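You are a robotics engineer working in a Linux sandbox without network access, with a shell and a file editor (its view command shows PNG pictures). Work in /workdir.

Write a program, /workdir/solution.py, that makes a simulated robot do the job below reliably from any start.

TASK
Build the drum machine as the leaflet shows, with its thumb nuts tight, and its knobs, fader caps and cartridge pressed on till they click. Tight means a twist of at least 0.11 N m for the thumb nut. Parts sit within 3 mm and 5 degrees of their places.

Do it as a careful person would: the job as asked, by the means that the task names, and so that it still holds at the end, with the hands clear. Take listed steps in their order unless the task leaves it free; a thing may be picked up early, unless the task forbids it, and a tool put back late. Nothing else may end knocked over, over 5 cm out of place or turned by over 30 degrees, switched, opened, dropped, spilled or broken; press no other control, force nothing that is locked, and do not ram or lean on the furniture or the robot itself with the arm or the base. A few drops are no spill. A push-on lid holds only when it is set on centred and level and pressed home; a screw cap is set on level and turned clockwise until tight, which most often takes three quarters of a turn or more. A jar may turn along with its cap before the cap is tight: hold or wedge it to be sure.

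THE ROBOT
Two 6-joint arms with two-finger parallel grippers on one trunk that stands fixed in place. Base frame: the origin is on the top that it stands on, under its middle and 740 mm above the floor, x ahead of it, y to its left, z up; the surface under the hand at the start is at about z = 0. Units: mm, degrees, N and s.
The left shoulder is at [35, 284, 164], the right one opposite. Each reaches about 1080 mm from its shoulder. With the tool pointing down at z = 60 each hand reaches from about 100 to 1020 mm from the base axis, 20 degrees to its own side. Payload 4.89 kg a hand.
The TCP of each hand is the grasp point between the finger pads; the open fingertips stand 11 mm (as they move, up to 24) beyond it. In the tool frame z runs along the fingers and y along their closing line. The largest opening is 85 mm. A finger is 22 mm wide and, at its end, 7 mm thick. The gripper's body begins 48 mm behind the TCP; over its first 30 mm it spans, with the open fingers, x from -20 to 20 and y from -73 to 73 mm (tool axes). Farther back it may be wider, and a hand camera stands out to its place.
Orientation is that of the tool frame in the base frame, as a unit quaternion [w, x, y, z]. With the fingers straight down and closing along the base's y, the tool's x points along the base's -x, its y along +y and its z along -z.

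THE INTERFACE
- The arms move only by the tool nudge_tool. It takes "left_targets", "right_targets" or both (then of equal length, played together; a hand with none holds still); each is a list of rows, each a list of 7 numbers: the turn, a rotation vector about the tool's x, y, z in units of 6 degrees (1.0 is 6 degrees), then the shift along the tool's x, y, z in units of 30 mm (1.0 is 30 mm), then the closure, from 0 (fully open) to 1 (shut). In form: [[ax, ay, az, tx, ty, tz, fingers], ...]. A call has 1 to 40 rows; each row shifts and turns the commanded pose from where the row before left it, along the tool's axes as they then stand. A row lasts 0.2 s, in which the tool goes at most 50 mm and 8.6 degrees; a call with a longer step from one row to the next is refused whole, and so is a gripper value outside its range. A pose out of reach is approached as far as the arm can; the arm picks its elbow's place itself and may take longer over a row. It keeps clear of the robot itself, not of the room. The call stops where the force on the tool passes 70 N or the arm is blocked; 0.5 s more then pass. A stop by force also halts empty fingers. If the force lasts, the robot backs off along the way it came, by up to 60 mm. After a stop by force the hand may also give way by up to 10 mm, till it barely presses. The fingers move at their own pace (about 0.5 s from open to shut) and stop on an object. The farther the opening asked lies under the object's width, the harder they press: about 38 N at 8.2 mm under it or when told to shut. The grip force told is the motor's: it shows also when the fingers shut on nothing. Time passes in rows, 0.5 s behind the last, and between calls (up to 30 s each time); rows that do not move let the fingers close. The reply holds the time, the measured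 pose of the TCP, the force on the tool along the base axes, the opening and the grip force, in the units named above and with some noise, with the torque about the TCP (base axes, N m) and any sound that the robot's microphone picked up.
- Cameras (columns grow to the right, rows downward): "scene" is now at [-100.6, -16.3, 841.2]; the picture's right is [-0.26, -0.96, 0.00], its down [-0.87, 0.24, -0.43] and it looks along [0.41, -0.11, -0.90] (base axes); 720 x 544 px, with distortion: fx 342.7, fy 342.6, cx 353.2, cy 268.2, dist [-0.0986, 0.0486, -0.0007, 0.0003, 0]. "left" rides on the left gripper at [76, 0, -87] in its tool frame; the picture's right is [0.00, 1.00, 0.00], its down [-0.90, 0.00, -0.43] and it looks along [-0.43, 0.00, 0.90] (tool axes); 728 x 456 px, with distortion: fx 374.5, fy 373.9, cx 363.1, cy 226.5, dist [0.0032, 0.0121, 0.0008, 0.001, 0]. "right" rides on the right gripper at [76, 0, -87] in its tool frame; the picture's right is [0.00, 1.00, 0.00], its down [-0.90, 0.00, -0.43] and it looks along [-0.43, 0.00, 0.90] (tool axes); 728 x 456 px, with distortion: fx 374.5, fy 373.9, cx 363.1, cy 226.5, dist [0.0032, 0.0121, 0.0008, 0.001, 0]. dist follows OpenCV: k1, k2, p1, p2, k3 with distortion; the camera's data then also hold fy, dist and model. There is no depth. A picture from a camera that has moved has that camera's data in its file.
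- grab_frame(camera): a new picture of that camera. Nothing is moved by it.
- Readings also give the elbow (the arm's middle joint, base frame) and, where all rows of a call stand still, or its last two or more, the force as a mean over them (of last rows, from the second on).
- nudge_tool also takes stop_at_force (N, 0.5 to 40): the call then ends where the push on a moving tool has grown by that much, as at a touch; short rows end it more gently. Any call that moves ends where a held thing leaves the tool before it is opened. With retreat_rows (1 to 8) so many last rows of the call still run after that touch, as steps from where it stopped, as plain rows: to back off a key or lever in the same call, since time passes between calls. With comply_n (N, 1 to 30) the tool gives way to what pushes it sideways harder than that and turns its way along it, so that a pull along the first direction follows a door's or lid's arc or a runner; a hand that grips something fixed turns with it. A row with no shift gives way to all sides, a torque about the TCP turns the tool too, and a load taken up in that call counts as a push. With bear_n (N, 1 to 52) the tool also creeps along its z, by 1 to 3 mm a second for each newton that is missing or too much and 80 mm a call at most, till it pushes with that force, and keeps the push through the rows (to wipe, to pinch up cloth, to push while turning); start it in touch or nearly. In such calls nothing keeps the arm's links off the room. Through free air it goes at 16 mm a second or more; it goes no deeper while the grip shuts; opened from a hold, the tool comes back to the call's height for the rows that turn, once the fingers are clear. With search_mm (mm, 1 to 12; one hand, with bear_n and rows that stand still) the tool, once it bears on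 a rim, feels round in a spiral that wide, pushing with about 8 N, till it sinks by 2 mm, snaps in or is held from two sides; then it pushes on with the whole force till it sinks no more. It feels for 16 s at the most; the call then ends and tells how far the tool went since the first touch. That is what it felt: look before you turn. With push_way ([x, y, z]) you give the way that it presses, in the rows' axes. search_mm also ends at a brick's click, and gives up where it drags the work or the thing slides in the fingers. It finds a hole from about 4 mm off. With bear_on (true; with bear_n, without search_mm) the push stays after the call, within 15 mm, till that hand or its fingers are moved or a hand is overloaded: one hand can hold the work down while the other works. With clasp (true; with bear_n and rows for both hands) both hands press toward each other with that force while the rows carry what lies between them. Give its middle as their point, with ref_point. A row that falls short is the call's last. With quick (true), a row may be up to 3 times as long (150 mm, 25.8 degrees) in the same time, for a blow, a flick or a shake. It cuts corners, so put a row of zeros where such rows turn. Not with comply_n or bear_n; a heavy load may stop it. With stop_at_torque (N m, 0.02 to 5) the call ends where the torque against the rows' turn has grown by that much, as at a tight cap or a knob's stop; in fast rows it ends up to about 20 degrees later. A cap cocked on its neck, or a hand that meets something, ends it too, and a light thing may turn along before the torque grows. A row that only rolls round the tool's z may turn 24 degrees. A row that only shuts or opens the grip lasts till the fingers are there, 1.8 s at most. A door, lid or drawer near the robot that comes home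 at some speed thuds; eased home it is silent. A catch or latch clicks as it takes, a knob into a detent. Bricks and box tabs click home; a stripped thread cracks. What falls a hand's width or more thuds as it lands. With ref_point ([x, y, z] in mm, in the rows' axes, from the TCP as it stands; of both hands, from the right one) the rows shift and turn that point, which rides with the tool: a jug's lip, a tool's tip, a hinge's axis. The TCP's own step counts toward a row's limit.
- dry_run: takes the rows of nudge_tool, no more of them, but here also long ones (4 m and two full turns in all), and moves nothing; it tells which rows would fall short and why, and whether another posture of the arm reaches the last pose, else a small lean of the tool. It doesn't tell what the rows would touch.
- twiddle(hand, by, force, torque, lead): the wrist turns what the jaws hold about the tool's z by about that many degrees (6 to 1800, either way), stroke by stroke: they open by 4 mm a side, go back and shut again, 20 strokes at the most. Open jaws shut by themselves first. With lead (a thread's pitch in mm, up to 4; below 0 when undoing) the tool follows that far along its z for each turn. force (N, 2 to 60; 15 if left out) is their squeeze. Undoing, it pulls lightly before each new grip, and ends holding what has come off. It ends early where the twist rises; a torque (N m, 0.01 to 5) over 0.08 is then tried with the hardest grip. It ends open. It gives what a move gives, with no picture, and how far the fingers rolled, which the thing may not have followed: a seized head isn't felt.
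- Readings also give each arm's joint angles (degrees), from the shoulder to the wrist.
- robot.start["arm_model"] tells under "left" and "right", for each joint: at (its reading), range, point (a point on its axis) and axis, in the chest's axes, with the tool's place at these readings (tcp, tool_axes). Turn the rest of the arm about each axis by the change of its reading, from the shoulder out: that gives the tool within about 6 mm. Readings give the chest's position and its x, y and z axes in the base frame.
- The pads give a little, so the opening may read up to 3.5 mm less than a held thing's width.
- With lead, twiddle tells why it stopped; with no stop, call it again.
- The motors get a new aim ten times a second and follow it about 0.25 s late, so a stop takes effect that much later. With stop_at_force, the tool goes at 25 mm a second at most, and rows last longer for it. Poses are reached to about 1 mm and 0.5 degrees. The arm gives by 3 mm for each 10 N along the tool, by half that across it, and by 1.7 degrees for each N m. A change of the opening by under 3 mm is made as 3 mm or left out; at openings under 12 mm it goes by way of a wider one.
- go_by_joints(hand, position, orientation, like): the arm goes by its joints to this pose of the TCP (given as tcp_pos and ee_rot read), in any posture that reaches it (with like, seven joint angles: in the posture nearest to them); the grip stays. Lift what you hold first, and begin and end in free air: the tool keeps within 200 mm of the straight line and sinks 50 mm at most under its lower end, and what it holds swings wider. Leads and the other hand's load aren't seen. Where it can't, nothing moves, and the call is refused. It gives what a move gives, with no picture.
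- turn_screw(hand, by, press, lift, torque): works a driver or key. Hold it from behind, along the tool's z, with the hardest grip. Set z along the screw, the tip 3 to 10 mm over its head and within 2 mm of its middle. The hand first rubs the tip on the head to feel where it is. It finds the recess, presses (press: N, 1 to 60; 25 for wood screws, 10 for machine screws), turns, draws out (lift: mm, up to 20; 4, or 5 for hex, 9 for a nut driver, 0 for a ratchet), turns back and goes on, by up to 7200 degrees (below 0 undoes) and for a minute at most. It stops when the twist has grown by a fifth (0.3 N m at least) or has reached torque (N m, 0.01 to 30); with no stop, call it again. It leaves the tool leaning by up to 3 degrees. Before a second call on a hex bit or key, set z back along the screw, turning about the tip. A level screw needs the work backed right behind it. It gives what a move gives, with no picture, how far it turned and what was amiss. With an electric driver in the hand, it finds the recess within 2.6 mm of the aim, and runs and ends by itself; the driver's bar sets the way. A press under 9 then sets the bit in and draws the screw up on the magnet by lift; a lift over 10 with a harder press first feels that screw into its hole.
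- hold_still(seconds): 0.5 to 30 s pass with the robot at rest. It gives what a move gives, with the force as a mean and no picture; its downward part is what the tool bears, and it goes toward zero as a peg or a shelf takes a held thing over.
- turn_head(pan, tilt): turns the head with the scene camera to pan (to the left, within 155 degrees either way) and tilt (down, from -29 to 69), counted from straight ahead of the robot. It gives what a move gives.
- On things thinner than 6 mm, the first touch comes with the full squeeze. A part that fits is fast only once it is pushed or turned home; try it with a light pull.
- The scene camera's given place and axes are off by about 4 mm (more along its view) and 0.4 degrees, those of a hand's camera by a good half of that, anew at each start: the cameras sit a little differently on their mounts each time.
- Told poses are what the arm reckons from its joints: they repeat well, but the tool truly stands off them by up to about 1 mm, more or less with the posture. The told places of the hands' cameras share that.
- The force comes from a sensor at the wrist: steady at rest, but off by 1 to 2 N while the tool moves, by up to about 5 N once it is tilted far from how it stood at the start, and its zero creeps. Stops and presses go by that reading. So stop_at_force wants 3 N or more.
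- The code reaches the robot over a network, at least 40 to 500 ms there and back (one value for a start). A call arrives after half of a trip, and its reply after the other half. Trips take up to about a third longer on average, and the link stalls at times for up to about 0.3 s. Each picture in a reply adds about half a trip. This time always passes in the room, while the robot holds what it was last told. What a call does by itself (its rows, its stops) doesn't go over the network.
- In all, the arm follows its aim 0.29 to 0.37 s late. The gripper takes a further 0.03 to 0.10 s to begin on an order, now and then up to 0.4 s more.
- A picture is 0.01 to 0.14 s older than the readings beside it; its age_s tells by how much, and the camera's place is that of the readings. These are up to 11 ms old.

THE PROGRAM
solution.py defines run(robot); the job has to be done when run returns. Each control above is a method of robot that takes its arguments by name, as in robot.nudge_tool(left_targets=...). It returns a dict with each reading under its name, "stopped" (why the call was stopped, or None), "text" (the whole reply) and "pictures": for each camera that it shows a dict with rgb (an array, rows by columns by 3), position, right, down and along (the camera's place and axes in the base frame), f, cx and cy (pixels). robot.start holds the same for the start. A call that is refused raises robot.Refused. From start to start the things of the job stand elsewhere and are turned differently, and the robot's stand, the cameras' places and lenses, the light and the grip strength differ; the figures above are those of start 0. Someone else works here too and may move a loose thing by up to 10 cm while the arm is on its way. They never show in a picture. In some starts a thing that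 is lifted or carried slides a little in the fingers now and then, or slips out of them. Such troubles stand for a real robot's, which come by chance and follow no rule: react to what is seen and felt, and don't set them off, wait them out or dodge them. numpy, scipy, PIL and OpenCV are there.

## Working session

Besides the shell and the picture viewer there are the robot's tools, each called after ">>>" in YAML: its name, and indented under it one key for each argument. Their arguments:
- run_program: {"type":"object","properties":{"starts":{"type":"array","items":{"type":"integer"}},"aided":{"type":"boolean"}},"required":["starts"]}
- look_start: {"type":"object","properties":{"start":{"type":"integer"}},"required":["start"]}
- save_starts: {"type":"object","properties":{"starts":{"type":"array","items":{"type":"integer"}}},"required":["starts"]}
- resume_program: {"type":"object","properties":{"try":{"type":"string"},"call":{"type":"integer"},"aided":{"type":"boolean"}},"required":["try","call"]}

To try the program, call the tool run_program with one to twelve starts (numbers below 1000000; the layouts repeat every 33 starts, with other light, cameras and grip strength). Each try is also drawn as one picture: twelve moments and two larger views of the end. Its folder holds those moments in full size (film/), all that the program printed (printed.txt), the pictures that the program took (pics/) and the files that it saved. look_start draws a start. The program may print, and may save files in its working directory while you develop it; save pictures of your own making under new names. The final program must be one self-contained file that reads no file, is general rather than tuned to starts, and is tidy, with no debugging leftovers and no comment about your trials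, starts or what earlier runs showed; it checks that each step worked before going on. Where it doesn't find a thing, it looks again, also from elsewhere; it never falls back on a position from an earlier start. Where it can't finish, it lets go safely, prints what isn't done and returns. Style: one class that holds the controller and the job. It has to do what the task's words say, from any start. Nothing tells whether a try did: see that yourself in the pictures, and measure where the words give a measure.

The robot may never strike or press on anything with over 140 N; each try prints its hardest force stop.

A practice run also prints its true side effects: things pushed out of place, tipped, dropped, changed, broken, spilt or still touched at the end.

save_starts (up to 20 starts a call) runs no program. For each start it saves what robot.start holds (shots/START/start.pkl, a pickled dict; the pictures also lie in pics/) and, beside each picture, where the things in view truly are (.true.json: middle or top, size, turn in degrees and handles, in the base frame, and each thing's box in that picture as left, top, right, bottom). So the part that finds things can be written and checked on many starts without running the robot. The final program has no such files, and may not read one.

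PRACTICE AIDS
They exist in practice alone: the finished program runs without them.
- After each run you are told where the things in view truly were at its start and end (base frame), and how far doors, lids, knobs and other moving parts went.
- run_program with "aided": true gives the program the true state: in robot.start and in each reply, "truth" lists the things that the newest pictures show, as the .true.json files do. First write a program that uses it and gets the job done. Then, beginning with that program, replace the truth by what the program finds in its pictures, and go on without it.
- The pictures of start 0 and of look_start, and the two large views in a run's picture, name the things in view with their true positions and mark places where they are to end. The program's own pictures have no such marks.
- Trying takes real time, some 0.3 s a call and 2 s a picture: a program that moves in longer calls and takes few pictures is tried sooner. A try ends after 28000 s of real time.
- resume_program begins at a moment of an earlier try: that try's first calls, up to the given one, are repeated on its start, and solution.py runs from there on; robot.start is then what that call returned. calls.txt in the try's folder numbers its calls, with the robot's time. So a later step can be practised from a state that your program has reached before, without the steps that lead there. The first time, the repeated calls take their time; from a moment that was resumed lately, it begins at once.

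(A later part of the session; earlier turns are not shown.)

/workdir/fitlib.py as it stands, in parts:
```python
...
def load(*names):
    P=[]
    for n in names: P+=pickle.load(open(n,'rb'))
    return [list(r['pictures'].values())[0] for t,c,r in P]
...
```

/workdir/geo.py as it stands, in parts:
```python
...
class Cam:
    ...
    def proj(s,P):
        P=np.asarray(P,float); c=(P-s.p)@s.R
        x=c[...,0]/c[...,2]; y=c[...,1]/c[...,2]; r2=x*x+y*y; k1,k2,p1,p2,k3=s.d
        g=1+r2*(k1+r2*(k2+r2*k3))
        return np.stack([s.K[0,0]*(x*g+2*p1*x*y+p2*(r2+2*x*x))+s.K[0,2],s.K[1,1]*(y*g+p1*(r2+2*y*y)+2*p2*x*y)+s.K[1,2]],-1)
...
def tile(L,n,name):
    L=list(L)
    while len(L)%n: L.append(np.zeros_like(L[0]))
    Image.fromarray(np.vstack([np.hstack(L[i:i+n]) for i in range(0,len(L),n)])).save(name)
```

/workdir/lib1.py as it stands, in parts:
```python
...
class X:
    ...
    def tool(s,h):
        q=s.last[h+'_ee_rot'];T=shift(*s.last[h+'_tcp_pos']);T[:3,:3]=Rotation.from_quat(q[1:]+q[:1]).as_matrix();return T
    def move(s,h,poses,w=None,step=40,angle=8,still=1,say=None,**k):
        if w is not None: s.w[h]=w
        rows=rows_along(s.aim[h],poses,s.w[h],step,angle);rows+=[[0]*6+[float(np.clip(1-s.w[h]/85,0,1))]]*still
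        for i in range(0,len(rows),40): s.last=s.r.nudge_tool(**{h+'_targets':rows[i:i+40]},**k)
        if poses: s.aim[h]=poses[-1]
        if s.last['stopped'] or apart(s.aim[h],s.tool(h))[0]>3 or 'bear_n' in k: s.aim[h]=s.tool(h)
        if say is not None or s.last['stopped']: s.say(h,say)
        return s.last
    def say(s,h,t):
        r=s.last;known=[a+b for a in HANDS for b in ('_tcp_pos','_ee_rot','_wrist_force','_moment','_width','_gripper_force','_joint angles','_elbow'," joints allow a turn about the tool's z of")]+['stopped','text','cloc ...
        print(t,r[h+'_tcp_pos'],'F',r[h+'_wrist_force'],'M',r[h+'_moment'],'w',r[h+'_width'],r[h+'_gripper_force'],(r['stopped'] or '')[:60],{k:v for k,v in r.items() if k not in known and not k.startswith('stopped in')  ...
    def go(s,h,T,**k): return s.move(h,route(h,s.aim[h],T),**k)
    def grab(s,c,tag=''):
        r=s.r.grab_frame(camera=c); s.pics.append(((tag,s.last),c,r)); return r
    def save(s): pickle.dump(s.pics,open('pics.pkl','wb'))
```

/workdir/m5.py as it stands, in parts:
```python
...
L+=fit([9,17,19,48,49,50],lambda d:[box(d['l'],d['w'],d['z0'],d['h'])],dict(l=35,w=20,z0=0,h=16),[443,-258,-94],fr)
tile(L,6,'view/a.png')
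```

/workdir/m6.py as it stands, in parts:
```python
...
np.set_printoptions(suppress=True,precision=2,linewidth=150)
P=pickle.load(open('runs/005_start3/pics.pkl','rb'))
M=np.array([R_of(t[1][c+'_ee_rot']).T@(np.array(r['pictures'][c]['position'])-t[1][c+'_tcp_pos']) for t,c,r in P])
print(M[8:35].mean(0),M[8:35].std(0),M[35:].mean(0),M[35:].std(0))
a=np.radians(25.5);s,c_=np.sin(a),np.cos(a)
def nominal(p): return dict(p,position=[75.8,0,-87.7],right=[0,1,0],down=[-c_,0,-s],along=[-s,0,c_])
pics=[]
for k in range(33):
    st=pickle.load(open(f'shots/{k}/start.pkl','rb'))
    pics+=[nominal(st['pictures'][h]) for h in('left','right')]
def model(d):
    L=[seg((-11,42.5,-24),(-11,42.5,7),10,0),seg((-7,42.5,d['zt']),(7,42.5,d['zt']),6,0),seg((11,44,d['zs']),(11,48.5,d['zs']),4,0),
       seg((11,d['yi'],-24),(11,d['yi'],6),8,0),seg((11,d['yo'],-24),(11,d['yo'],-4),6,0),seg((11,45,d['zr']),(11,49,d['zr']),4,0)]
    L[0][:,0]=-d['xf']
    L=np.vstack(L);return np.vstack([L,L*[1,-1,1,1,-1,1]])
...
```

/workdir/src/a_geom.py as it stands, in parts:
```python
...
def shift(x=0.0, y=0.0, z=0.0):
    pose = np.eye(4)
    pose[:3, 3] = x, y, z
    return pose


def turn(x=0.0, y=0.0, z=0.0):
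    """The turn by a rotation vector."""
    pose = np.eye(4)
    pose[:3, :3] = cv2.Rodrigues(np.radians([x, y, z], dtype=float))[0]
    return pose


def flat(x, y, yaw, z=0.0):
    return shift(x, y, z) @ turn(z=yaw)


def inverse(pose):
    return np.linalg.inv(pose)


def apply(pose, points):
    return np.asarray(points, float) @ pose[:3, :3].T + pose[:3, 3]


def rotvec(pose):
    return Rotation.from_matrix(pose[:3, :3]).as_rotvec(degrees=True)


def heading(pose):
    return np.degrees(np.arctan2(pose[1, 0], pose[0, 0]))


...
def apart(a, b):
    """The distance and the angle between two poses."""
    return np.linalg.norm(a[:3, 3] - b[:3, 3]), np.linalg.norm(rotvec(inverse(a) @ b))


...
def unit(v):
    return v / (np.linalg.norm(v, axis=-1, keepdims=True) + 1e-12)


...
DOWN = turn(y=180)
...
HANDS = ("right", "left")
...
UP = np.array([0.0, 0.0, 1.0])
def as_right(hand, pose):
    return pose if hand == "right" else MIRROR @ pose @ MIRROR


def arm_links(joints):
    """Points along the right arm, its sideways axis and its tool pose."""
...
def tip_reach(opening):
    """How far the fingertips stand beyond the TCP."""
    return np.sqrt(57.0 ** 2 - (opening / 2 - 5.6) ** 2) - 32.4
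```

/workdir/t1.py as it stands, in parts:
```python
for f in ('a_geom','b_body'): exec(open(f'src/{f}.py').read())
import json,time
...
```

```bash
cd /workdir && cat > t2.py <<'EOF'
for f in ('a_geom','b_body'): exec(open(f'src/{f}.py').read())
from geo import *
from m6 import nominal
P=pickle.load(open('runs/005_start3/pics.pkl','rb'))
def blocks(w):
    tip=tip_reach(w);h=w/2
    def ring(x,y0,y1,z): return [(a*x,y,z) for a in(-1,1) for y in (y0,y1)]
    B=[ring(11.5,h,h+7.5,tip+.5)+ring(11.5,h,h+8,tip-38),
       ring(14,h,h+9,tip-36)+ring(19.5,h-1,h+16,tip-44)+ring(19.5,h-1,h+16,tip-52),
       ring(19.5,h,h+16,tip-44)+ring(19.5,6,20,-85)+ring(15,h+20,h+31,tip-55)+ring(15,h+20,h+31,tip-70)]
    return [np.array(b)*[1,s,1] for b in B for s in(1,-1)]
L=[]
for i in (0,2,4,5,6,7):
    t,c,r=P[i];w=t[1][c+'_width'];C=Cam(nominal(r['pictures'][c]));im=(255*(C.rgb/255)**.6).astype(np.uint8)
    for b in blocks(w):
        C.d=C.d*0;cv2.polylines(im,[cv2.convexHull(C.proj(b).astype(np.int32))],True,(255,0,255),1)
    cv2.putText(im,str(w),(10,260),0,.6,(255,255,255),2)
    L.append(im[230:])
tile(L,2,'view/a.png')
for k in range(0,33,3):
    s=pickle.load(open(f'shots/{k}/start.pkl','rb'));print(s['left_tcp_pos'],s['right_tcp_pos'],s['left_joint angles'][-1],s['right_joint angles'][-1],s['right_width'])
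EOF
python3 t2.py | tail -11
```

```text
[524.9, 197.9, 250.0] [627.7, -237.3, 274.0] 10.4 5.0 85.1
[614.9, 333.8, 262.6] [525.1, -197.1, 348.9] -5.0 10.5 85.1
[571.5, 536.6, 288.8] [597.5, -66.6, 260.5] -27.6 21.4 85.2
[543.6, 139.6, 346.6] [568.1, -400.9, 307.3] 16.3 -13.1 85.1
[561.4, -5.6, 326.0] [413.7, -467.2, 293.4] 28.6 -29.9 85.1
[640.3, 95.3, 278.5] [501.9, -375.7, 277.5] 17.6 -11.8 85.1
[560.7, 9.5, 248.0] [404.6, -438.3, 269.3] 27.4 -25.8 85.2
[528.5, 188.7, 336.2] [604.8, -296.6, 313.3] 11.5 -1.1 85.2
[511.6, 328.0, 318.3] [604.3, -194.7, 308.5] -5.4 9.4 85.2
[561.2, 297.7, 258.6] [552.5, -227.0, 247.8] -1.4 6.7 85.3
[560.4, 24.9, 324.0] [463.9, -418.9, 293.1] 26.2 -19.5 85.1
```

View /workdir/view/a.png

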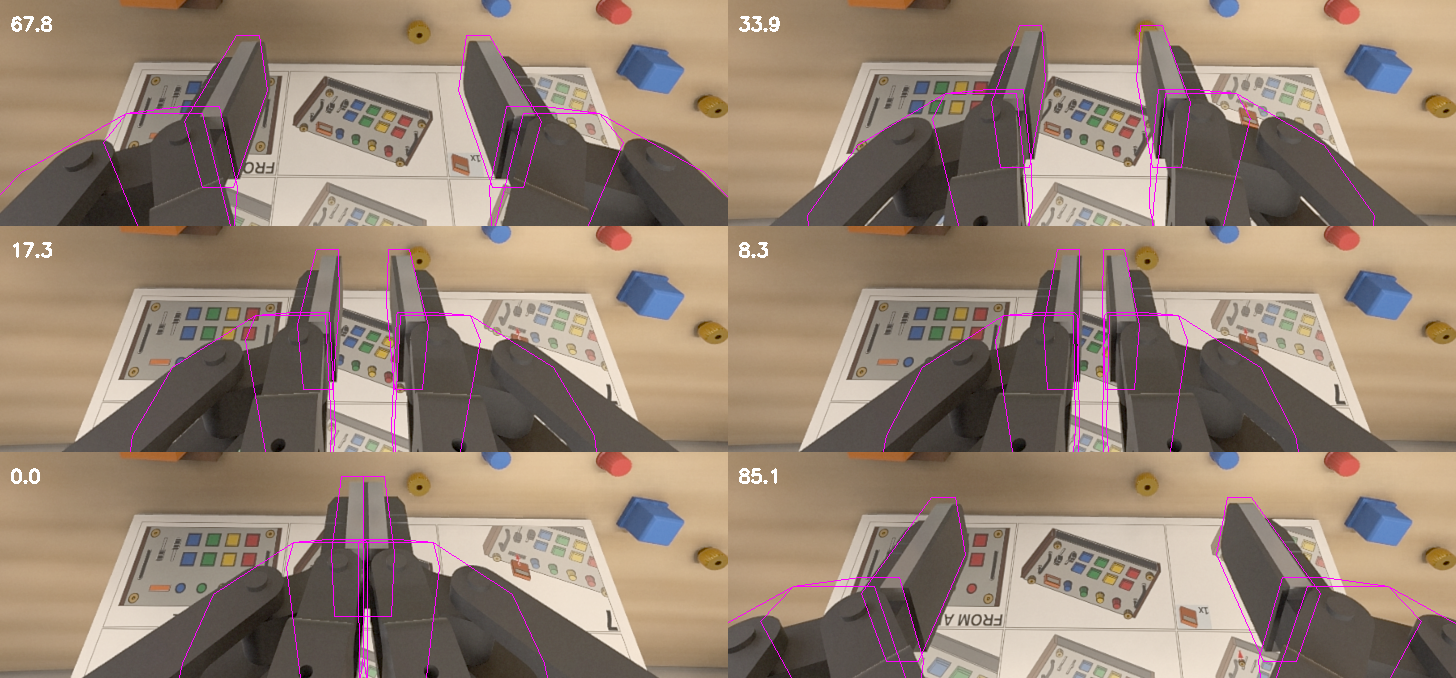

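```bash
cd /workdir && cat >> src/b_body.py <<'EOF'


def hand_blocks(opening):
    """The fingers and their links as convex blocks in the tool frame."""
    tip, inner = tip_reach(opening), opening / 2

    def layer(half, near, far, z):
        return [(side * half, y, z) for side in (-1, 1) for y in (near, far)]

    blocks = [layer(11.3, inner, inner + 7.5, tip) + layer(11.3, inner, inner + 8, tip - 38),
              layer(8, inner + 5, inner + 12, tip - 11) + layer(14, inner + 1, inner + 19, tip - 42),
              layer(19.5, inner, inner + 18, tip - 45) + layer(15, inner + 20, inner + 33, tip - 55)
              + layer(19.5, 6, 72, -85)]
    return [np.array(block) * [1, side, 1] for block in blocks for side in (1, -1)]
EOF
cat > src/c_see.py <<'EOF'


# ---------------------------------------------------------------- pictures

MOUNT = shift(75.8, 0, -87.7) @ turn(y=-25.5) @ turn(z=90)


def told_pose(picture):
    left, _, right = np.linalg.svd(np.column_stack([picture["right"], picture["down"], picture["along"]]))
    pose = shift(*picture["position"])
    pose[:3, :3] = left @ right
    return pose


def make_view(picture, pose):
    lens = np.array([[picture["f"], 0, picture["cx"]], [0, picture["fy"], picture["cy"]], [0, 0, 1]])
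    rgb = np.asarray(picture["rgb"], np.float32)
    return SimpleNamespace(rgb=rgb, pose=pose, lens=lens, dist=np.array(picture["dist"], float),
                           hidden=np.zeros(rgb.shape[:2], bool))


def project(view, points):
    """The pixels of these points; those behind or far beside the camera land outside the picture."""
    local = (np.asarray(points, float) - view.pose[:3, 3]) @ view.pose[:3, :3]
    depth = np.maximum(local[..., 2], 1e-3)
    x, y = np.clip(local[..., 0] / depth, -2, 2), np.clip(local[..., 1] / depth, -2, 2)
    k1, k2, p1, p2, k3 = view.dist
    r2 = x * x + y * y
    gain = 1 + r2 * (k1 + r2 * (k2 + r2 * k3))
    bent = np.stack([x * gain + 2 * p1 * x * y + p2 * (r2 + 2 * x * x),
                     y * gain + 2 * p2 * x * y + p1 * (r2 + 2 * y * y)], -1)
    return bent * np.diag(view.lens)[:2] + view.lens[:2, 2]


def on_level(view, pixels, z):
    """Where the rays of these pixels meet the level z."""
    plain = cv2.undistortPoints(np.asarray(pixels, float).reshape(-1, 1, 2), view.lens, view.dist).reshape(-1, 2)
    rays = np.column_stack([plain, np.ones(len(plain))]) @ view.pose[:3, :3].T
    return view.pose[:3, 3] + rays * ((z - view.pose[2, 3]) / np.minimum(rays[:, 2:], -0.05))


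def covered(view, blocks, margin=3):
    """The mask of the pixels that these convex blocks cover."""
    mask = np.zeros(view.hidden.shape, np.uint8)
    for block in blocks:
        cv2.fillConvexPoly(mask, cv2.convexHull(np.round(project(view, block)).astype(np.int32)), 1)
    return cv2.dilate(mask, np.ones((2 * margin + 1, 2 * margin + 1), np.uint8)) > 0


def sample(image, pixels, outside=0):
    pixels = np.asarray(pixels, np.float32).reshape(len(pixels), -1, 2)
    return cv2.remap(np.asarray(image, np.float32), pixels[..., 0], pixels[..., 1], cv2.INTER_LINEAR,
                     borderValue=outside)


# ---------------------------------------------------------------- fitting edges
# An edge is a row of a point, its direction, and the side from which it is seen (zero: any).

def line_edges(start, end, count, side=(0, 0, 0)):
    start, end = np.array(start, float), np.array(end, float)
    points = start + (end - start) * np.linspace(0, 1, count + 2)[1:-1, None]
    return np.hstack([points, np.tile([*unit(end - start), *side], (count, 1))])


def ring_edges(x, y, z, radius, count, facing=0):
    angle = np.arange(count) * 2 * np.pi / count
    out = np.column_stack([np.cos(angle), np.sin(angle), np.zeros(count)])
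    return np.hstack([[x, y, z] + radius * out, np.cross(UP, out), facing * out])


def frame_edges(x, y, z, half_x, half_y, facing=0, pitch=6.0):
    """A rectangle; with facing 1 its sides count only from without, with -1 only from within."""
    corners = [np.array([x + a * half_x, y + b * half_y, z]) for a, b in ((-1, -1), (1, -1), (1, 1), (-1, 1))]
    return np.vstack([line_edges(a, b, max(1, int(np.linalg.norm(b - a) / pitch)), facing * np.cross(unit(b - a), UP))
                      for a, b in zip(corners, corners[1:] + corners[:1])])


def moved_edges(pose, edges):
    return np.hstack([apply(pose, edges[:, :3]), edges[:, 3:6] @ pose[:3, :3].T, edges[:, 6:] @ pose[:3, :3].T])


def edges_in_sight(view, edges, hidden):
    """Which edges can be seen, their pixels and their normals in the picture."""
    pixels = project(view, edges[:, :3])
    along = unit(project(view, edges[:, :3] + 0.1 * edges[:, 3:6]) - pixels)
    turned_to = (unit(view.pose[:3, 3] - edges[:, :3]) * edges[:, 6:]).sum(1)
    seen = ((turned_to > 0.02) | ~edges[:, 6:].any(1)) & (sample(hidden, pixels, 1)[:, 0] < 0.1)
    seen &= ((pixels > 6) & (pixels < np.array(hidden.shape[::-1]) - 7)).all(1)
    return seen, pixels[seen], along[seen] @ [[0, -1], [1, 0]]


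def nearest_contrast(view, pixels, normals, reach):
    """How far along each normal the best edge lies, and whether there is one."""
    steps = np.arange(-reach - 3, reach + 3.01, 0.5)
    line = pixels[:, None] + normals[:, None] * steps[:, None]
    across = (normals @ [[0, 1], [-1, 0]])[:, None]
    profile = np.sqrt(sum(sample(view.rgb, line + k * across) for k in (-1.2, 0, 1.2)) / 3 + 8)
    slope = np.linalg.norm(gaussian_filter1d(profile, 1.3, axis=1, order=1), axis=2)
    before, here, after = slope[:, 5:-7], slope[:, 6:-6], slope[:, 7:-5]
    merit = here * ((here >= before) & (here >= after)) * np.exp(-0.5 * (steps[6:-6] / reach) ** 2)
    rows, best = np.arange(len(pixels)), merit.argmax(1)
    a, b, c = before[rows, best], here[rows, best], after[rows, best]
    return steps[6:-6][best] + 0.25 * (a - c) / np.minimum(a - 2 * b + c, -1e-6), merit[rows, best] > 0.15


def nudged(pose, change):
    return pose @ shift(*change[:3]) @ turn(*change[3:])


def fit_edges(view, edges, pose, spread, reaches=(8, 5, 3, 2, 2), hidden=None):
    """Moves a model, within about spread (mm and degrees along its axes), till its edges lie on the picture's."""
    hidden = view.hidden if hidden is None else hidden
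    change, prior = np.zeros(6), np.diag(1 / np.square(np.array(spread, float)))
    fit = SimpleNamespace(pose=pose, share=0.0, count=0)
    for reach in reaches:
        seen, pixels, normals = edges_in_sight(view, moved_edges(nudged(pose, change), edges), hidden)
        if seen.sum() < 12:
            return SimpleNamespace(pose=pose, share=0.0, count=0)
        offsets, found = nearest_contrast(view, pixels, normals, reach)
        slopes = np.column_stack([((project(view, apply(nudged(pose, change + 0.01 * axis), edges[seen, :3])) - pixels)
                                   * normals).sum(1) / 0.01 for axis in np.eye(6)])
        step = np.zeros(6)
        for _ in range(6):
            weights = found / (1 + ((offsets - slopes @ step) / (0.2 * reach)) ** 2) ** 2
            step = np.linalg.solve(slopes.T @ (slopes * weights[:, None]) + prior,
                                   slopes.T @ (weights * offsets) - prior @ change)
        change = change + step
        good = found & (np.abs(offsets - slopes @ step) < 0.7)
        fit = SimpleNamespace(pose=nudged(pose, change), share=good.mean(), count=good.sum())
    return fit


def best_start(view, edges, poses):
    """Of these poses of a model, the one whose edges meet the most contrast."""
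    smooth = cv2.GaussianBlur(np.sqrt(view.rgb.mean(2) + 8), (0, 0), 1.2)
    slopes = np.dstack([cv2.Sobel(smooth, -1, 1, 0), cv2.Sobel(smooth, -1, 0, 1)])
    seen, _, normals = edges_in_sight(view, moved_edges(poses[len(poses) // 2], edges), view.hidden)
    if not seen.any():
        return poses[len(poses) // 2]
    pixels = project(view, np.array([apply(pose, edges[seen, :3]) for pose in poses]))
    return poses[np.minimum(np.abs((sample(slopes, pixels) * normals).sum(2)), 4).sum(1).argmax()]
EOF
cat > t3.py <<'EOF'
for f in ('a_geom','b_body','c_see'): exec(open(f'src/{f}.py').read())
import pickle
np.set_printoptions(suppress=True,precision=2,linewidth=150)
def finger_edges():
    half=np.vstack([line_edges((-11.38,42.5,-27),(-11.38,42.5,10),10),line_edges((-9.5,42.5,11.89),(9.5,42.5,11.89),6),
       line_edges((11,42.5,10),(11,50,10),4),line_edges((11,43.65,-28),(11,43.65,10),8),line_edges((11,49.85,-28),(11,49.85,0),6),line_edges((11,43.7,-25.93),(11,50.3,-25.93),4)])
    return np.vstack([half,half*[1,-1,1,1,-1,1,1,1,1]])
def mount(p,off=np.zeros(6)):
    v=make_view(p,np.eye(4));E=moved_edges(nudged(np.eye(4),off)@inverse(MOUNT),finger_edges())
    g=np.arange(-5,5.1,.5)
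    s=best_start(v,E,[shift(a,b,c) for a in g for b in g for c in (-5,-2.5,0,2.5,5)])
    f=fit_edges(v,E,s,[5,5,5,.6,.6,.6],(3,2,2,2));return f
F=[];S=[]
for k in range(33):
    st=pickle.load(open(f'shots/{k}/start.pkl','rb'))
    for h in HANDS:
        f=mount(st['pictures'][h]);c=inverse(f.pose);F.append(np.r_[c[:3,3],rotvec(c)]);S.append(f.share)
F=np.array(F);print(F.mean(0),F.std(0));print(np.array(S));print(F[6:8]);pickle.dump(F,open('mounts.pkl','wb'))
st=pickle.load(open(f'shots/3/start.pkl','rb'))
for h in HANDS:
    q=st[h+'_ee_rot'];T=shift(*st[h+'_tcp_pos']);T[:3,:3]=Rotation.from_quat(q[1:]+q[:1]).as_matrix()
    D=inverse(T@MOUNT)@told_pose(st['pictures'][h]);print(D[:3,3],rotvec(D))
P=pickle.load(open('runs/005_start3/pics.pkl','rb'))
for i in (20,21,22,23,24,25,40,41,42):
    c=inverse(mount(P[i][2]['pictures'][P[i][1]]).pose);print(P[i][1],np.r_[c[:3,3],rotvec(c)])
EOF
time python3 t3.py
```

```text
[ 0.05 -0.28  1.76  0.    0.02  0.02] [1.48 1.39 2.32 0.09 0.1  0.16]
[0.7  0.54 0.72 0.7  0.46 0.51 0.67 0.49 0.75 0.49 0.74 0.71 0.46 0.64 0.36 0.64 0.59 0.71 0.41 0.53 0.72 0.71 0.71 0.58 0.71 0.79 0.38 0.53 0.42
 0.74 0.71 0.72 0.71 0.72 0.71 0.71 0.71 0.71 0.43 0.71 0.75 0.53 0.7  0.49 0.53 0.76 0.71 0.54 0.72 0.7  0.67 0.71 0.72 0.7  0.59 0.5  0.57 0.5
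 0.47 0.51 0.75 0.74 0.72 0.71 0.55 0.71]
[[-0.51  0.74 -1.09  0.01 -0.17  0.22]
 [-0.31  0.55  0.25 -0.17 -0.16  0.08]]
[0.48 0.27 0.19] [-0.02  0.06  0.08]
[-0.2  -0.59 -0.45] [-0.03  0.06  0.05]
right [-0.11 -0.41 -0.28  0.01 -0.19  0.1 ]
right [-0.6   0.81 -0.84  0.02 -0.12  0.23]
right [-0.69  0.27  0.35  0.04 -0.14  0.11]
right [-1.85  0.03 -2.4  -0.11  0.12  0.15]
right [-0.2  -0.32 -0.33  0.05 -0.13  0.1 ]
right [ 0.12  0.05 -2.62 -0.05 -0.16  0.22]
left [-1.77  0.67  0.2  -0.09  0.03  0.02]
left [-1.83  0.53  0.24 -0.18  0.07  0.01]
left [-0.33  0.55  0.24 -0.18 -0.15  0.08]
real	0m4.964s
user	0m4.120s
sys	0m0.785s
```

```bash
cd /workdir
cat > src/d_kit.py <<'EOF'


# ---------------------------------------------------------------- the kit
# Case and panel share a frame: x along the long side, y to the back, z up from the underside.

COLOURS = ("red", "yellow", "green", "blue")
COLUMNS = (-92.0, -48.0, -4.0, 40.0)
WELL_ROWS = (-11.0, -55.0)
POT_ROW = 50.0
STUDS = ((-130.0, 70.0), (130.0, -70.0), (130.0, 70.0), (-130.0, -70.0))
LEVERS = ((75.0, -45.0), (103.0, -20.0))
SOCKET = (84.0, 50.0)
BOARD, PANEL_SEAT, PANEL_THICKNESS = 14.0, 34.0, 3.0


def block(half_x, half_y, bottom, top, x=0.0, y=0.0):
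    return np.array([(x + a * half_x, y + b * half_y, z) for z in (bottom, top) for a in (-1, 1) for b in (-1, 1)])


def drum(radius, bottom, top, x=0.0, y=0.0, count=24):
    return np.vstack([ring_edges(x, y, z, radius, count)[:, :3] for z in (bottom, top)])


def upstand_edges(x, y, half_x, half_y, bottom, top, facing=1):
    """The outline of a block (facing 1) or a pit (-1): the foot of the walls in sight, the top of the others."""
    return np.vstack([frame_edges(x, y, bottom, half_x, half_y, facing), frame_edges(x, y, top, half_x, half_y, -facing)])


CASE_EDGES = np.vstack(
    [ring_edges(x, y, BOARD, 9, 12) for x in COLUMNS for y in WELL_ROWS]
    + [upstand_edges(x, y, 16.5, 16.5, BOARD, 18.7, -1) for x in COLUMNS for y in WELL_ROWS]
    + [upstand_edges(-26, -33, 87, 43, BOARD, 18.7)]
    + [upstand_edges(x, POT_ROW, 8, 8, BOARD, 27.3) for x in COLUMNS]
    + [frame_edges(x, -32, 27.6, 5, 32) for x, _ in LEVERS]
    + [frame_edges(0, 0, 34, 155, 85, -1, 10)])
PANEL_EDGES = np.vstack(
    [ring_edges(x, POT_ROW, PANEL_THICKNESS, 16, 24) for x in COLUMNS]
    + [frame_edges(x, 10, PANEL_THICKNESS, 18, 2) for x in COLUMNS]
    + [frame_edges(x, y, PANEL_THICKNESS, 15.1, 15.1, 1) for x in COLUMNS for y in WELL_ROWS]
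    + [ring_edges(x, y, PANEL_THICKNESS, 3.25, 8, 1) for x, y in STUDS]
    + [frame_edges(x, -32, PANEL_THICKNESS, 2.6, 25.5, 1) for x, _ in LEVERS]
    + [frame_edges(*SOCKET, PANEL_THICKNESS, 22.1, 6.1, 1), frame_edges(0, 0, PANEL_THICKNESS, 145, 85, -1, 10)])
EOF
cat > dev.py <<'EOF'
import glob,pickle,sys,time
for f in sorted(glob.glob('/workdir/src/[a-g]_*.py')): exec(compile(open(f).read(),f,'exec'))
from geo import tile
np.set_printoptions(suppress=True,precision=2,linewidth=150)
def hview(e,fix=np.zeros(6)):
    (tag,rd),c,r=e;p=r['pictures'][c];tool=told_pose(p)@inverse(MOUNT);tool[:3,3]=rd[c+'_tcp_pos']
    v=make_view(p,nudged(tool@MOUNT,fix));v.tool=tool;v.hidden=covered(v,[apply(tool,b) for b in hand_blocks(rd[c+'_width'])]);return v
def draw(v,E=None,pose=None,zoom=1,pts=None,hid=None):
    im=cv2.resize((255*(v.rgb/255)**.75).astype(np.uint8),None,fx=zoom,fy=zoom,interpolation=cv2.INTER_CUBIC)
    if E is not None:
        s,px,n=edges_in_sight(v,moved_edges(pose,E),v.hidden if hid is None else hid);o,f=nearest_contrast(v,px,n,2)
        for u,g in zip((px+.5)*zoom-.5,f&(abs(o)<.7)): cv2.circle(im,(int(u[0]*16),int(u[1]*16)),16,(0,255,255) if g else (255,0,255),-1,cv2.LINE_AA,4)
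    if pts is not None:
        for u in (pts+.5)*zoom-.5: cv2.circle(im,(int(u[0]*16),int(u[1]*16)),10,(255,0,255),-1,cv2.LINE_AA,4)
    return im
def ld(n): return pickle.load(open(glob.glob(f'/workdir/runs/{n}_*/pics.pkl')[0],'rb'))
def six(T): return np.r_[T[:3,3],rotvec(turn(z=-heading(T))@T)[:2],heading(T)]
EOF
cat > t3.py <<'EOF'
from dev import *
P=ld('005');fix=np.array([.39,.51,-2.9,0,-.2,.25]);L=[]
for i in list(range(8,21))+list(range(27,34)):
    v=hview(P[i],fix);E,T=(CASE_EDGES,flat(313,-100,-90)) if i<24 else (PANEL_EDGES,flat(267,-469,-105))
    f=fit_edges(v,E,T,[3,3,2,.5,.5,1]);print(i,six(f.pose),round(f.share,2),f.count)
    if i in(13,17,19,31):L.append(draw(v,E,f.pose))
tile(L,2,'view/a.png')
EOF
python3 t3.py
```

```text
8 [312.07 -99.37  -0.38  -0.09   0.06 -89.89] 0.76 360
9 [ 311.5  -100.38   -0.58   -0.38    0.15  -89.84] 0.81 370
10 [ 312.3  -101.3     0.13   -0.2    -0.03  -89.94] 0.74 352
11 [ 312.97 -100.89   -0.09   -0.12   -0.05  -89.95] 0.74 357
12 [ 312.89 -100.97   -0.09   -0.18   -0.07  -89.93] 0.74 359
13 [ 312.93 -101.01   -0.14   -0.15   -0.11  -89.94] 0.74 357
14 [ 312.81 -100.99    0.04   -0.12   -0.07  -89.94] 0.76 367
15 [ 312.86 -100.89    0.02   -0.11   -0.09  -89.95] 0.74 359
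16 [ 313.54 -100.52    0.64   -0.15   -0.08  -89.95] 0.73 349
17 [ 311.55 -100.15   -0.5    -0.21    0.22  -89.88] 0.8 280
18 [ 311.51 -100.48    0.22   -0.04    0.09  -90.01] 0.68 116
19 [ 311.32 -100.42   -0.5    -0.27    0.05  -89.88] 0.75 148
20 [ 312.02 -100.6    -0.24    0.03   -0.01  -89.92] 0.76 164
27 [ 266.09 -468.06   -0.02    0.      0.13 -105.06] 1.0 144
28 [ 265.88 -469.37    0.05   -0.12    0.07 -105.08] 0.98 312
29 [ 265.83 -469.07    0.18   -0.11    0.06 -105.09] 0.98 313
30 [ 265.32 -468.91    0.01   -0.13    0.08 -105.09] 0.97 264
31 [ 266.31 -469.75    0.11   -0.13   -0.02 -105.1 ] 0.99 324
32 [ 266.42 -468.24   -0.2    -0.02    0.02 -105.08] 1.0 194
33 [ 265.65 -469.12   -0.11   -0.07    0.09 -105.04] 0.98 93
```

View /workdir/view/a.png

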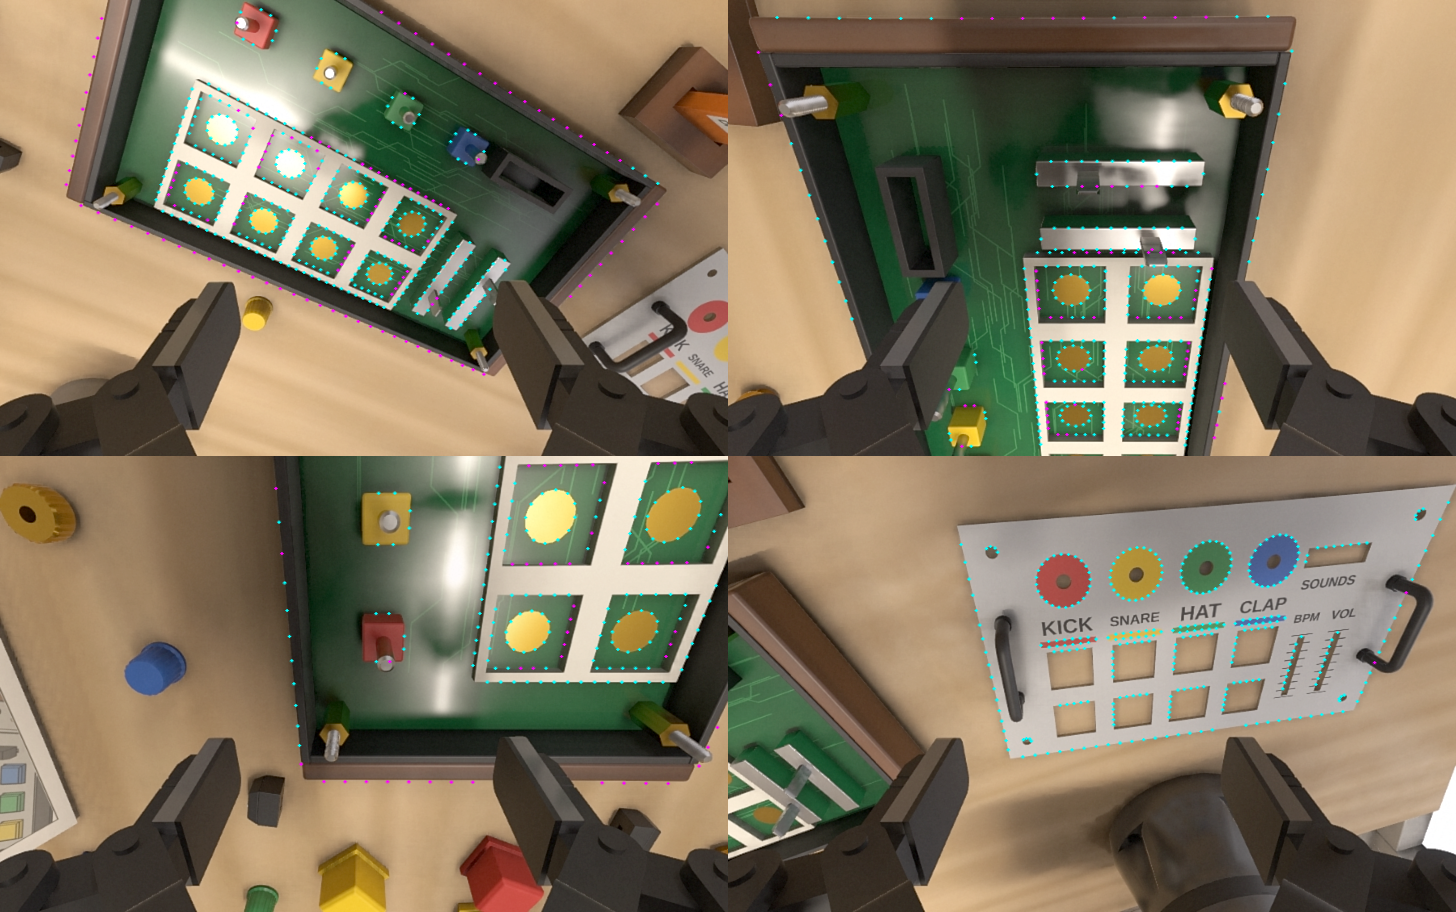

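```bash
cd /workdir && cat >> dev.py <<'EOF'
from scipy.optimize import least_squares
def refine(model,d0,views,poses,spread=[3,3,2,.5,.5,1],reaches=(4,3,2,2),pr=.05):
    keys=list(d0);nk=len(keys);x=np.r_[list(d0.values()),np.zeros(6*len(views))].astype(float);x0=x.copy()
    for reach in reaches:
        E=model(dict(zip(keys,x)));obs=[]
        for i,v in enumerate(views):
            s,px,n=edges_in_sight(v,moved_edges(nudged(poses[i],x[nk+6*i:nk+6*i+6]),E),v.hidden);o,f=nearest_contrast(v,px,n,reach);obs.append((np.flatnonzero(s)[f],(px+n*o[:,None])[f],n[f]))
        def g(x):
            E=model(dict(zip(keys,x)))
            return np.concatenate([((project(v,apply(nudged(poses[i],x[nk+6*i:nk+6*i+6]),E[s,:3]))-q)*n).sum(1) for i,(v,(s,q,n)) in enumerate(zip(views,obs))]+[(x-x0)[:nk]*pr,x[nk:]/np.tile(spread,len(views))])
        r=g(x);J=np.stack([(g(x+1e-4*e)-r)/1e-4 for e in np.eye(len(x))],1)
        for k in range(6):
            r=g(x);w=1/(1+(r/(reach*.25))**2);w[-len(x):]=1;x=x-np.linalg.solve(J.T@(J*w[:,None]),J.T@(w*r))
    print({k:round(float(v),2) for k,v in zip(keys,x)},np.median(abs(r)))
    return dict(zip(keys,x)),[nudged(p,x[nk+6*i:nk+6*i+6]) for i,p in enumerate(poses)]
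EOF
cat > t3.py <<'EOF'
from dev import *
P=ld('005');fix=np.array([.39,.51,-2.9,0,-.2,.25]);L=[]
V=[hview(P[i],fix) for i in range(8,24)]
Ts=[fit_edges(v,CASE_EDGES,flat(313,-100,-90),[3,3,2,.5,.5,1]).pose for v in V]
def rod(x,y,z0,z1,r):
    return np.vstack([line_edges((x+r*c,y+r*s,z0),(x+r*c,y+r*s,z1),3,(0,0,0)) for c,s in ()]) 
def m(d):
    return np.vstack([ring_edges(x, y, BOARD, d['rd'], 12) for x in COLUMNS for y in WELL_ROWS]
    + [frame_edges(x,y,d['zg'],d['hw'],d['hw'],1,12.5) for x in COLUMNS for y in WELL_ROWS]
    + [frame_edges(x,y,d['zf'],d['hf'],d['hf'],-1,12.5) for x in COLUMNS for y in WELL_ROWS]
    + [frame_edges(-26,-33,d['zg'],d['gx'],d['gy'],-1,12.5),frame_edges(-26,-33,d['zo'],d['gx'],d['gy'],1,12.5)]
    + [frame_edges(x,50,d['zp'],d['hp'],d['hp'],-1,6.5) for x in COLUMNS]+ [frame_edges(x,50,d['zq'],d['hp'],d['hp'],1,6.5) for x in COLUMNS]
    + [frame_edges(x, d['fy'], d['fz'], d['fx'],d['fh'],0,8.5) for x, _ in LEVERS]
    + [line_edges((-140,s*d['ry'],d['rz']),(140,s*d['ry'],d['rz']),20,(0,-s,0)) for s in(1,-1)]
    + [line_edges((s*d['cx'],-80,d['cz']),(s*d['cx'],80,d['cz']),14,(-s,0,0)) for s in(1,-1)]
    + [ring_edges(x,50,d['zs'],d['rs'],8,-1) for x in COLUMNS]+ [ring_edges(x,y,d['zt'],d['rt'],8,-1) for x,y in STUDS]
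    + [frame_edges(x,d['l%d'%i],d['zl'],d['lx'],d['ly'],-1,2.1) for i,(x,y) in enumerate(LEVERS)]+[frame_edges(d['kx'],d['ky'],d['kz'],d['khx'],d['khy'],0,4.4)])
d,Ts=refine(m,dict(rd=9,zg=18.7,hw=16.5,zf=14,hf=16.5,gx=87,gy=43,zo=14,zp=27.3,zq=14,hp=8,fy=-32,fz=27.6,fx=5,fh=32,ry=85,rz=32,cx=155,cz=32,zs=48.6,rs=3,zt=50,rt=2.5,l0=-45,l1=-20,zl=47,lx=1.2,ly=4,kx=84,ky=50,kz=26,khx=21,khy=5.3),V,Ts)
tile([draw(V[i],m(d),Ts[i],2)[::-1,::-1][300:850,150:1350] for i in (11,13)],1,'view/a.png')
obs=[(v.tool,inverse(v.pose)@T,0) for v,T in zip(V,Ts)]
for i in range(27,34):
    v=hview(P[i],fix);obs.append((v.tool,inverse(v.pose)@fit_edges(v,PANEL_EDGES,flat(267,-469,-105),[3,3,2,.5,.5,1]).pose,1))
def g(x): 
    R=[]
    for tool,rel,k in obs:
        D=inverse(flat(*x[6+3*k:9+3*k]))@nudged(tool@MOUNT,x[:6])@rel
        c=apply(inverse(rel)@inverse(MOUNT),[0,0,50])
        R.append(np.r_[apply(D,c)-c,rotvec(D)*5])
    return np.array(R)
r=least_squares(lambda x:g(x).ravel(),np.r_[fix,313,-100,-90,267,-469,-105]);print(r.x);print(g(r.x)/[1,1,1,5,5,5])
EOF
python3 t3.py
```

```text
{'rd': 9.07, 'zg': 18.83, 'hw': 16.5, 'zf': 18.65, 'hf': 16.46, 'gx': 87.02, 'gy': 43.08, 'zo': 18.78, 'zp': 27.64, 'zq': 14.46, 'hp': 7.97, 'fy': -31.95, 'fz': 27.62, 'fx': 5.04, 'fh': 32.0, 'ry': 84.55, 'rz': 33.77, 'cx': 154.72, 'cz': 32.79, 'zs': 49.95, 'rs': 2.13, 'zt': 48.83, 'rt': 2.45, 'l0': -45.08, 'l1': -20.11, 'zl': 48.37, 'lx': 0.82, 'ly': 3.29, 'kx': 82.0, 'ky': 49.49, 'kz': 26.12, 'khx': 25.29, 'khy': 5.58} 0.11458689540161354
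[  -0.11    1.08   -2.83    0.06   -0.3     0.35  312.47 -100.13  -90.04  266.29 -468.77 -105.21]
[[-0.01  0.02 -0.35 -0.1  -0.06  0.02]
 [-0.12  0.15  0.02 -0.1  -0.16 -0.02]
 [ 0.31 -0.28  0.02 -0.07  0.02 -0.06]
 [ 0.   -0.02 -0.15 -0.1  -0.04 -0.  ]
 [ 0.09 -0.08 -0.14 -0.11 -0.04 -0.  ]
 [ 0.05 -0.02 -0.23 -0.13 -0.08 -0.  ]
 [ 0.13 -0.14 -0.04 -0.13 -0.04 -0.01]
 [ 0.04 -0.13 -0.05 -0.1  -0.03 -0.02]
 [-0.34  0.6   0.58 -0.12 -0.04 -0.01]
 [ 0.05  0.08 -0.06 -0.09 -0.05 -0.02]
 [-0.15  0.22  0.22 -0.08 -0.1   0.04]
 [-0.15 -0.38 -0.16 -0.07 -0.07 -0.01]
 [ 0.21 -0.01 -0.14 -0.02 -0.06  0.02]
 [ 0.12  0.2  -0.05 -0.12 -0.09  0.02]
 [-0.28 -0.31 -0.49 -0.16 -0.04  0.01]
 [ 0.05  0.09 -0.19 -0.15 -0.13 -0.08]
 [ 0.09 -0.05  0.3  -0.05  0.06  0.02]
 [-0.06  0.15  0.11 -0.04  0.08 -0.  ]
 [-0.34  0.01  0.25 -0.03  0.07 -0.02]
 [-0.05 -0.01  0.1  -0.07  0.04 -0.01]
 [ 0.04 -0.02  0.04 -0.04  0.01 -0.02]
 [ 0.19  0.08 -0.05 -0.08 -0.03 -0.01]
 [ 0.13 -0.16  0.34 -0.07  0.03  0.03]]
```

View /workdir/view/a.png

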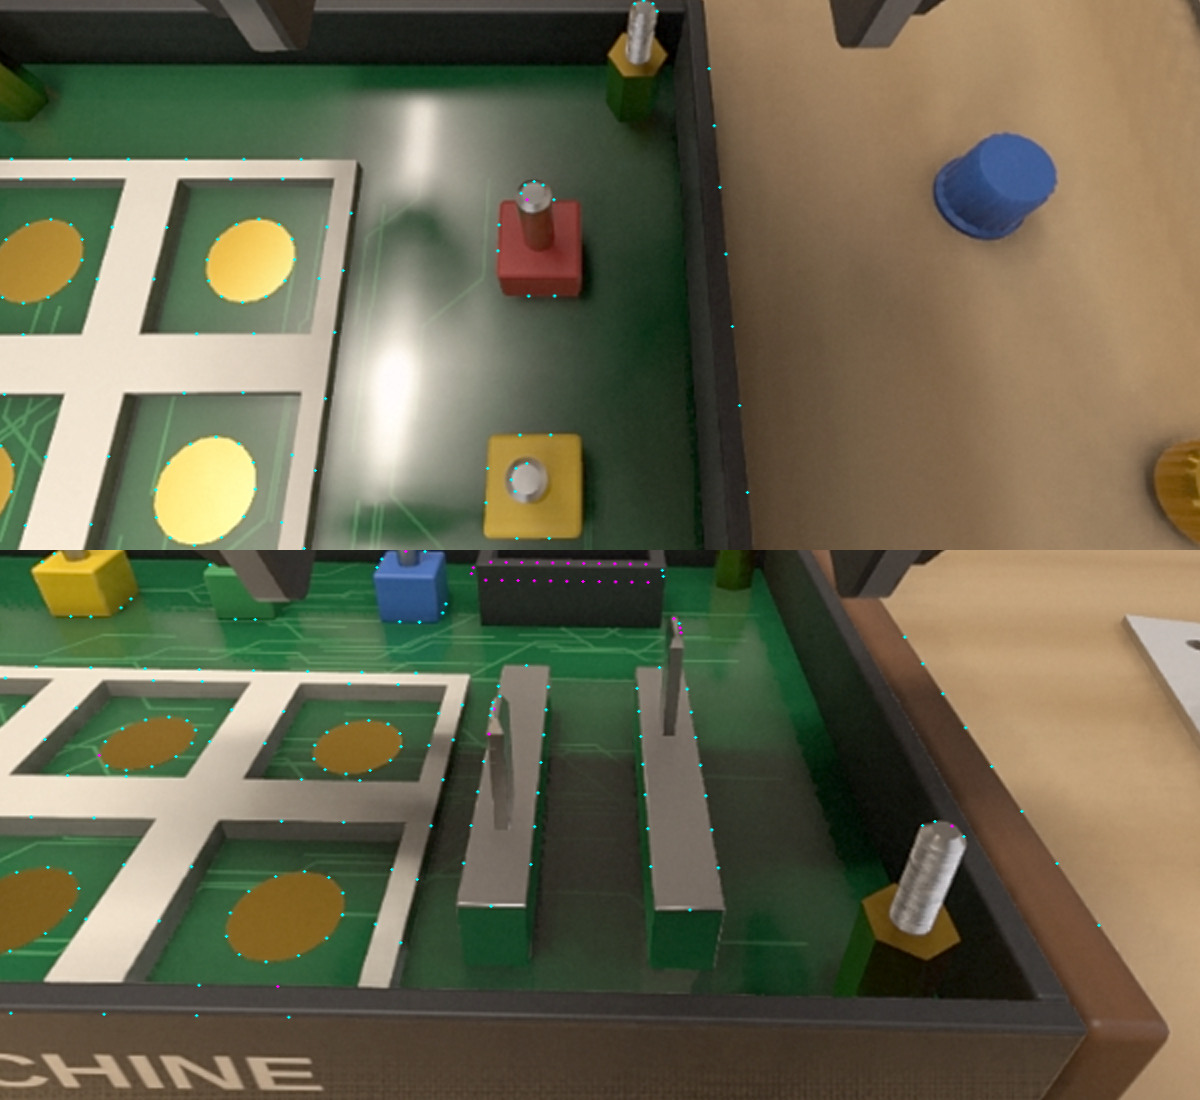

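```bash
cd /workdir && python3 - <<'EOF'
s=open('src/d_kit.py').read()
a=s.index('def upstand_edges');b=s.index('PANEL_EDGES =')
s=s[:a]+'''CASE_EDGES = np.vstack(
    [ring_edges(x, y, BOARD, 9, 12) for x in COLUMNS for y in WELL_ROWS]
    + [frame_edges(x, y, 18.8, 16.5, 16.5) for x in COLUMNS for y in WELL_ROWS]
    + [frame_edges(-26, -33, 18.8, 87, 43)]
    + [frame_edges(x, POT_ROW, z, 8, 8, facing, 5) for x in COLUMNS for z, facing in ((14.4, 1), (27.7, -1))]
    + [frame_edges(x, -32, 27.6, 5, 32) for x, _ in LEVERS]
    + [line_edges((-140, side * 84.6, 33.8), (140, side * 84.6, 33.8), 28, (0, -side, 0)) for side in (-1, 1)]
    + [line_edges((side * 154.7, -80, 32.8), (side * 154.7, 80, 32.8), 16, (-side, 0, 0)) for side in (-1, 1)])
'''+s[b:]
open('src/d_kit.py','w').write(s)
EOF
cat src/a_geom.py src/b_body.py lib1.py > solution.py && cat >> solution.py <<'EOF'
def run(robot):
    x=X(robot)
    park={h:as_right(h,arm_links([25,-25,65,90,90,25]).tool) for h in HANDS}
    for h in ('left','right'):
        A=x.aim[h].copy();A[0,3]=min(A[0,3],420);A[2,3]=380
        x.move(h,[A],w=0)
        if h=='left': x.go(h,park[h],say='park')
    for h,L in (('right',((400,-270,0),(330,-560,-90),(250,-190,180))),('left',((400,140,0),(250,150,180)))):
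        for a,b,c in L:
            G=flat(a,b,c,330)@DOWN
            x.go(h,G,still=2,angle=8)
            if apart(G,x.tool(h))[0]>3: x.say(h,'SHORT')
            x.grab(h,'survey')
        if h=='right': x.go(h,park[h])
    x.save()
EOF
```

```text
(no output)
```

>>> run_program:
  starts: [0,12]

```text
start 0: the program ran to its end; ended at 41 s after 15 calls; force stops 0; side effects: none; picture: runs/011_start0/film.png
truly, at the start (base frame, mm): drum machine case middle [235.0, -182.0, 25.0], turned -23.0 degrees; red pad middle [448.0, 249.0, 15.0], turned -50.0 degrees; red pad middle [257.0, 112.0, 15.0], turned 143.0 degrees; yellow pad middle [603.0, 112.0, 15.0], turned 78.0 degrees; yellow pad middle [332.0, 220.0, 15.0], turned -60.0 degrees; green pad middle [384.0, 316.0, 15.0], turned -118.0 degrees; green pad middle [266.0, 12.0, 15.0], turned -131.0 degrees; blue pad middle [120.0, 205.0, 15.0], turned -60.0 degrees; blue pad middle [516.0, 112.0, 15.0], turned -138.0 degrees; top panel middle [350.0, -507.0, 18.0], turned 125.0 degrees; thumb nut middle [450.0, -76.0, 8.0], turned 92.0 degrees; thumb nut middle [419.0, 88.0, 8.0], turned -136.0 degrees; thumb nut middle [336.0, 38.0, 8.0], turned 161.0 degrees; thumb nut middle [234.0, 252.0, 8.0], turned -85.0 degrees; red knob middle [265.0, 342.0, 9.0], turned -50.0 degrees; yellow knob middle [186.0, 33.0, 9.0], turned -9.0 degrees
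truly, at the end (base frame, mm): drum machine case middle [235.0, -182.0, 25.0], turned -23.0 degrees; red pad middle [257.0, 112.0, 15.0], turned 143.0 degrees; yellow pad middle [603.0, 112.0, 15.0], turned 78.0 degrees; yellow pad middle [332.0, 220.0, 15.0], turned -60.0 degrees; green pad middle [384.0, 316.0, 15.0], turned -118.0 degrees; green pad middle [266.0, 12.0, 15.0], turned -131.0 degrees; blue pad middle [120.0, 205.0, 15.0], turned -60.0 degrees; blue pad middle [516.0, 112.0, 15.0], turned -138.0 degrees; top panel middle [350.0, -507.0, 18.0], turned 125.0 degrees; thumb nut middle [450.0, -76.0, 8.0], turned 92.0 degrees; thumb nut middle [419.0, 88.0, 8.0], turned -136.0 degrees; thumb nut middle [336.0, 38.0, 8.0], turned 161.0 degrees; thumb nut middle [234.0, 252.0, 8.0], turned -85.0 degrees; red knob middle [265.0, 342.0, 9.0], turned -50.0 degrees; yellow knob middle [186.0, 33.0, 9.0], turned -9.0 degrees; green knob middle [179.0, 254.0, 9.0], turned -162.0 degrees
park [294.8, 162.1, 770.8] F [-2.6, 3.5, -3.1] M [-0.39, -0.5, -0.21] w 0.0 30.6

start 12: the program ran to its end; ended at 43 s after 15 calls; force stops 0; side effects: none; picture: runs/011_start12/film.png
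truly, at the start (base frame, mm): drum machine case middle [313.0, -421.0, 25.0], turned -93.0 degrees; red pad middle [447.0, -193.0, 15.0], turned 129.0 degrees; red pad middle [320.0, -162.0, 15.0], turned 69.0 degrees; yellow pad middle [182.0, -244.0, 15.0], turned 114.0 degrees; yellow pad middle [84.0, -57.0, 15.0], turned -170.0 degrees; green pad middle [383.0, -107.0, 15.0], turned 15.0 degrees; green pad middle [470.0, -64.0, 15.0], turned -50.0 degrees; blue pad middle [313.0, 6.0, 15.0], turned -148.0 degrees; blue pad middle [117.0, -121.0, 15.0], turned -165.0 degrees; top panel middle [189.0, -784.0, 18.0], turned -155.0 degrees; thumb nut middle [406.0, 4.0, 8.0], turned -113.0 degrees; thumb nut middle [297.0, -45.0, 8.0], turned -134.0 degrees; thumb nut middle [473.0, -273.0, 8.0], turned 100.0 degrees; thumb nut middle [579.0, -111.0, 8.0], turned 126.0 degrees; red knob middle [23.0, -98.0, 9.0], turned -22.0 degrees; yellow knob middle [253.0, -82.0, 9.0], turned -36.0 degrees
truly, at the end (base frame, mm): drum machine case middle [313.0, -421.0, 25.0], turned -93.0 degrees; red pad middle [447.0, -193.0, 15.0], turned 129.0 degrees; red pad middle [320.0, -162.0, 15.0], turned 69.0 degrees; yellow pad middle [182.0, -244.0, 15.0], turned 114.0 degrees; yellow pad middle [84.0, -57.0, 15.0], turned -170.0 degrees; green pad middle [383.0, -107.0, 15.0], turned 15.0 degrees; green pad middle [470.0, -64.0, 15.0], turned -50.0 degrees; blue pad middle [313.0, 6.0, 15.0], turned -148.0 degrees; blue pad middle [117.0, -121.0, 15.0], turned -165.0 degrees; top panel middle [189.0, -784.0, 18.0], turned -155.0 degrees; thumb nut middle [406.0, 4.0, 8.0], turned -113.0 degrees; thumb nut middle [297.0, -45.0, 8.0], turned -134.0 degrees; thumb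 nut middle [473.0, -273.0, 8.0], turned 100.0 degrees; thumb nut middle [579.0, -111.0, 8.0], turned 126.0 degrees; red knob middle [23.0, -98.0, 9.0], turned -22.0 degrees; yellow knob middle [253.0, -82.0, 9.0], turned -36.0 degrees
park [295.4, 162.5, 770.6] F [0.0, -0.3, -1.1] M [-0.09, -0.05, -0.03] w 0.0 28.0
```

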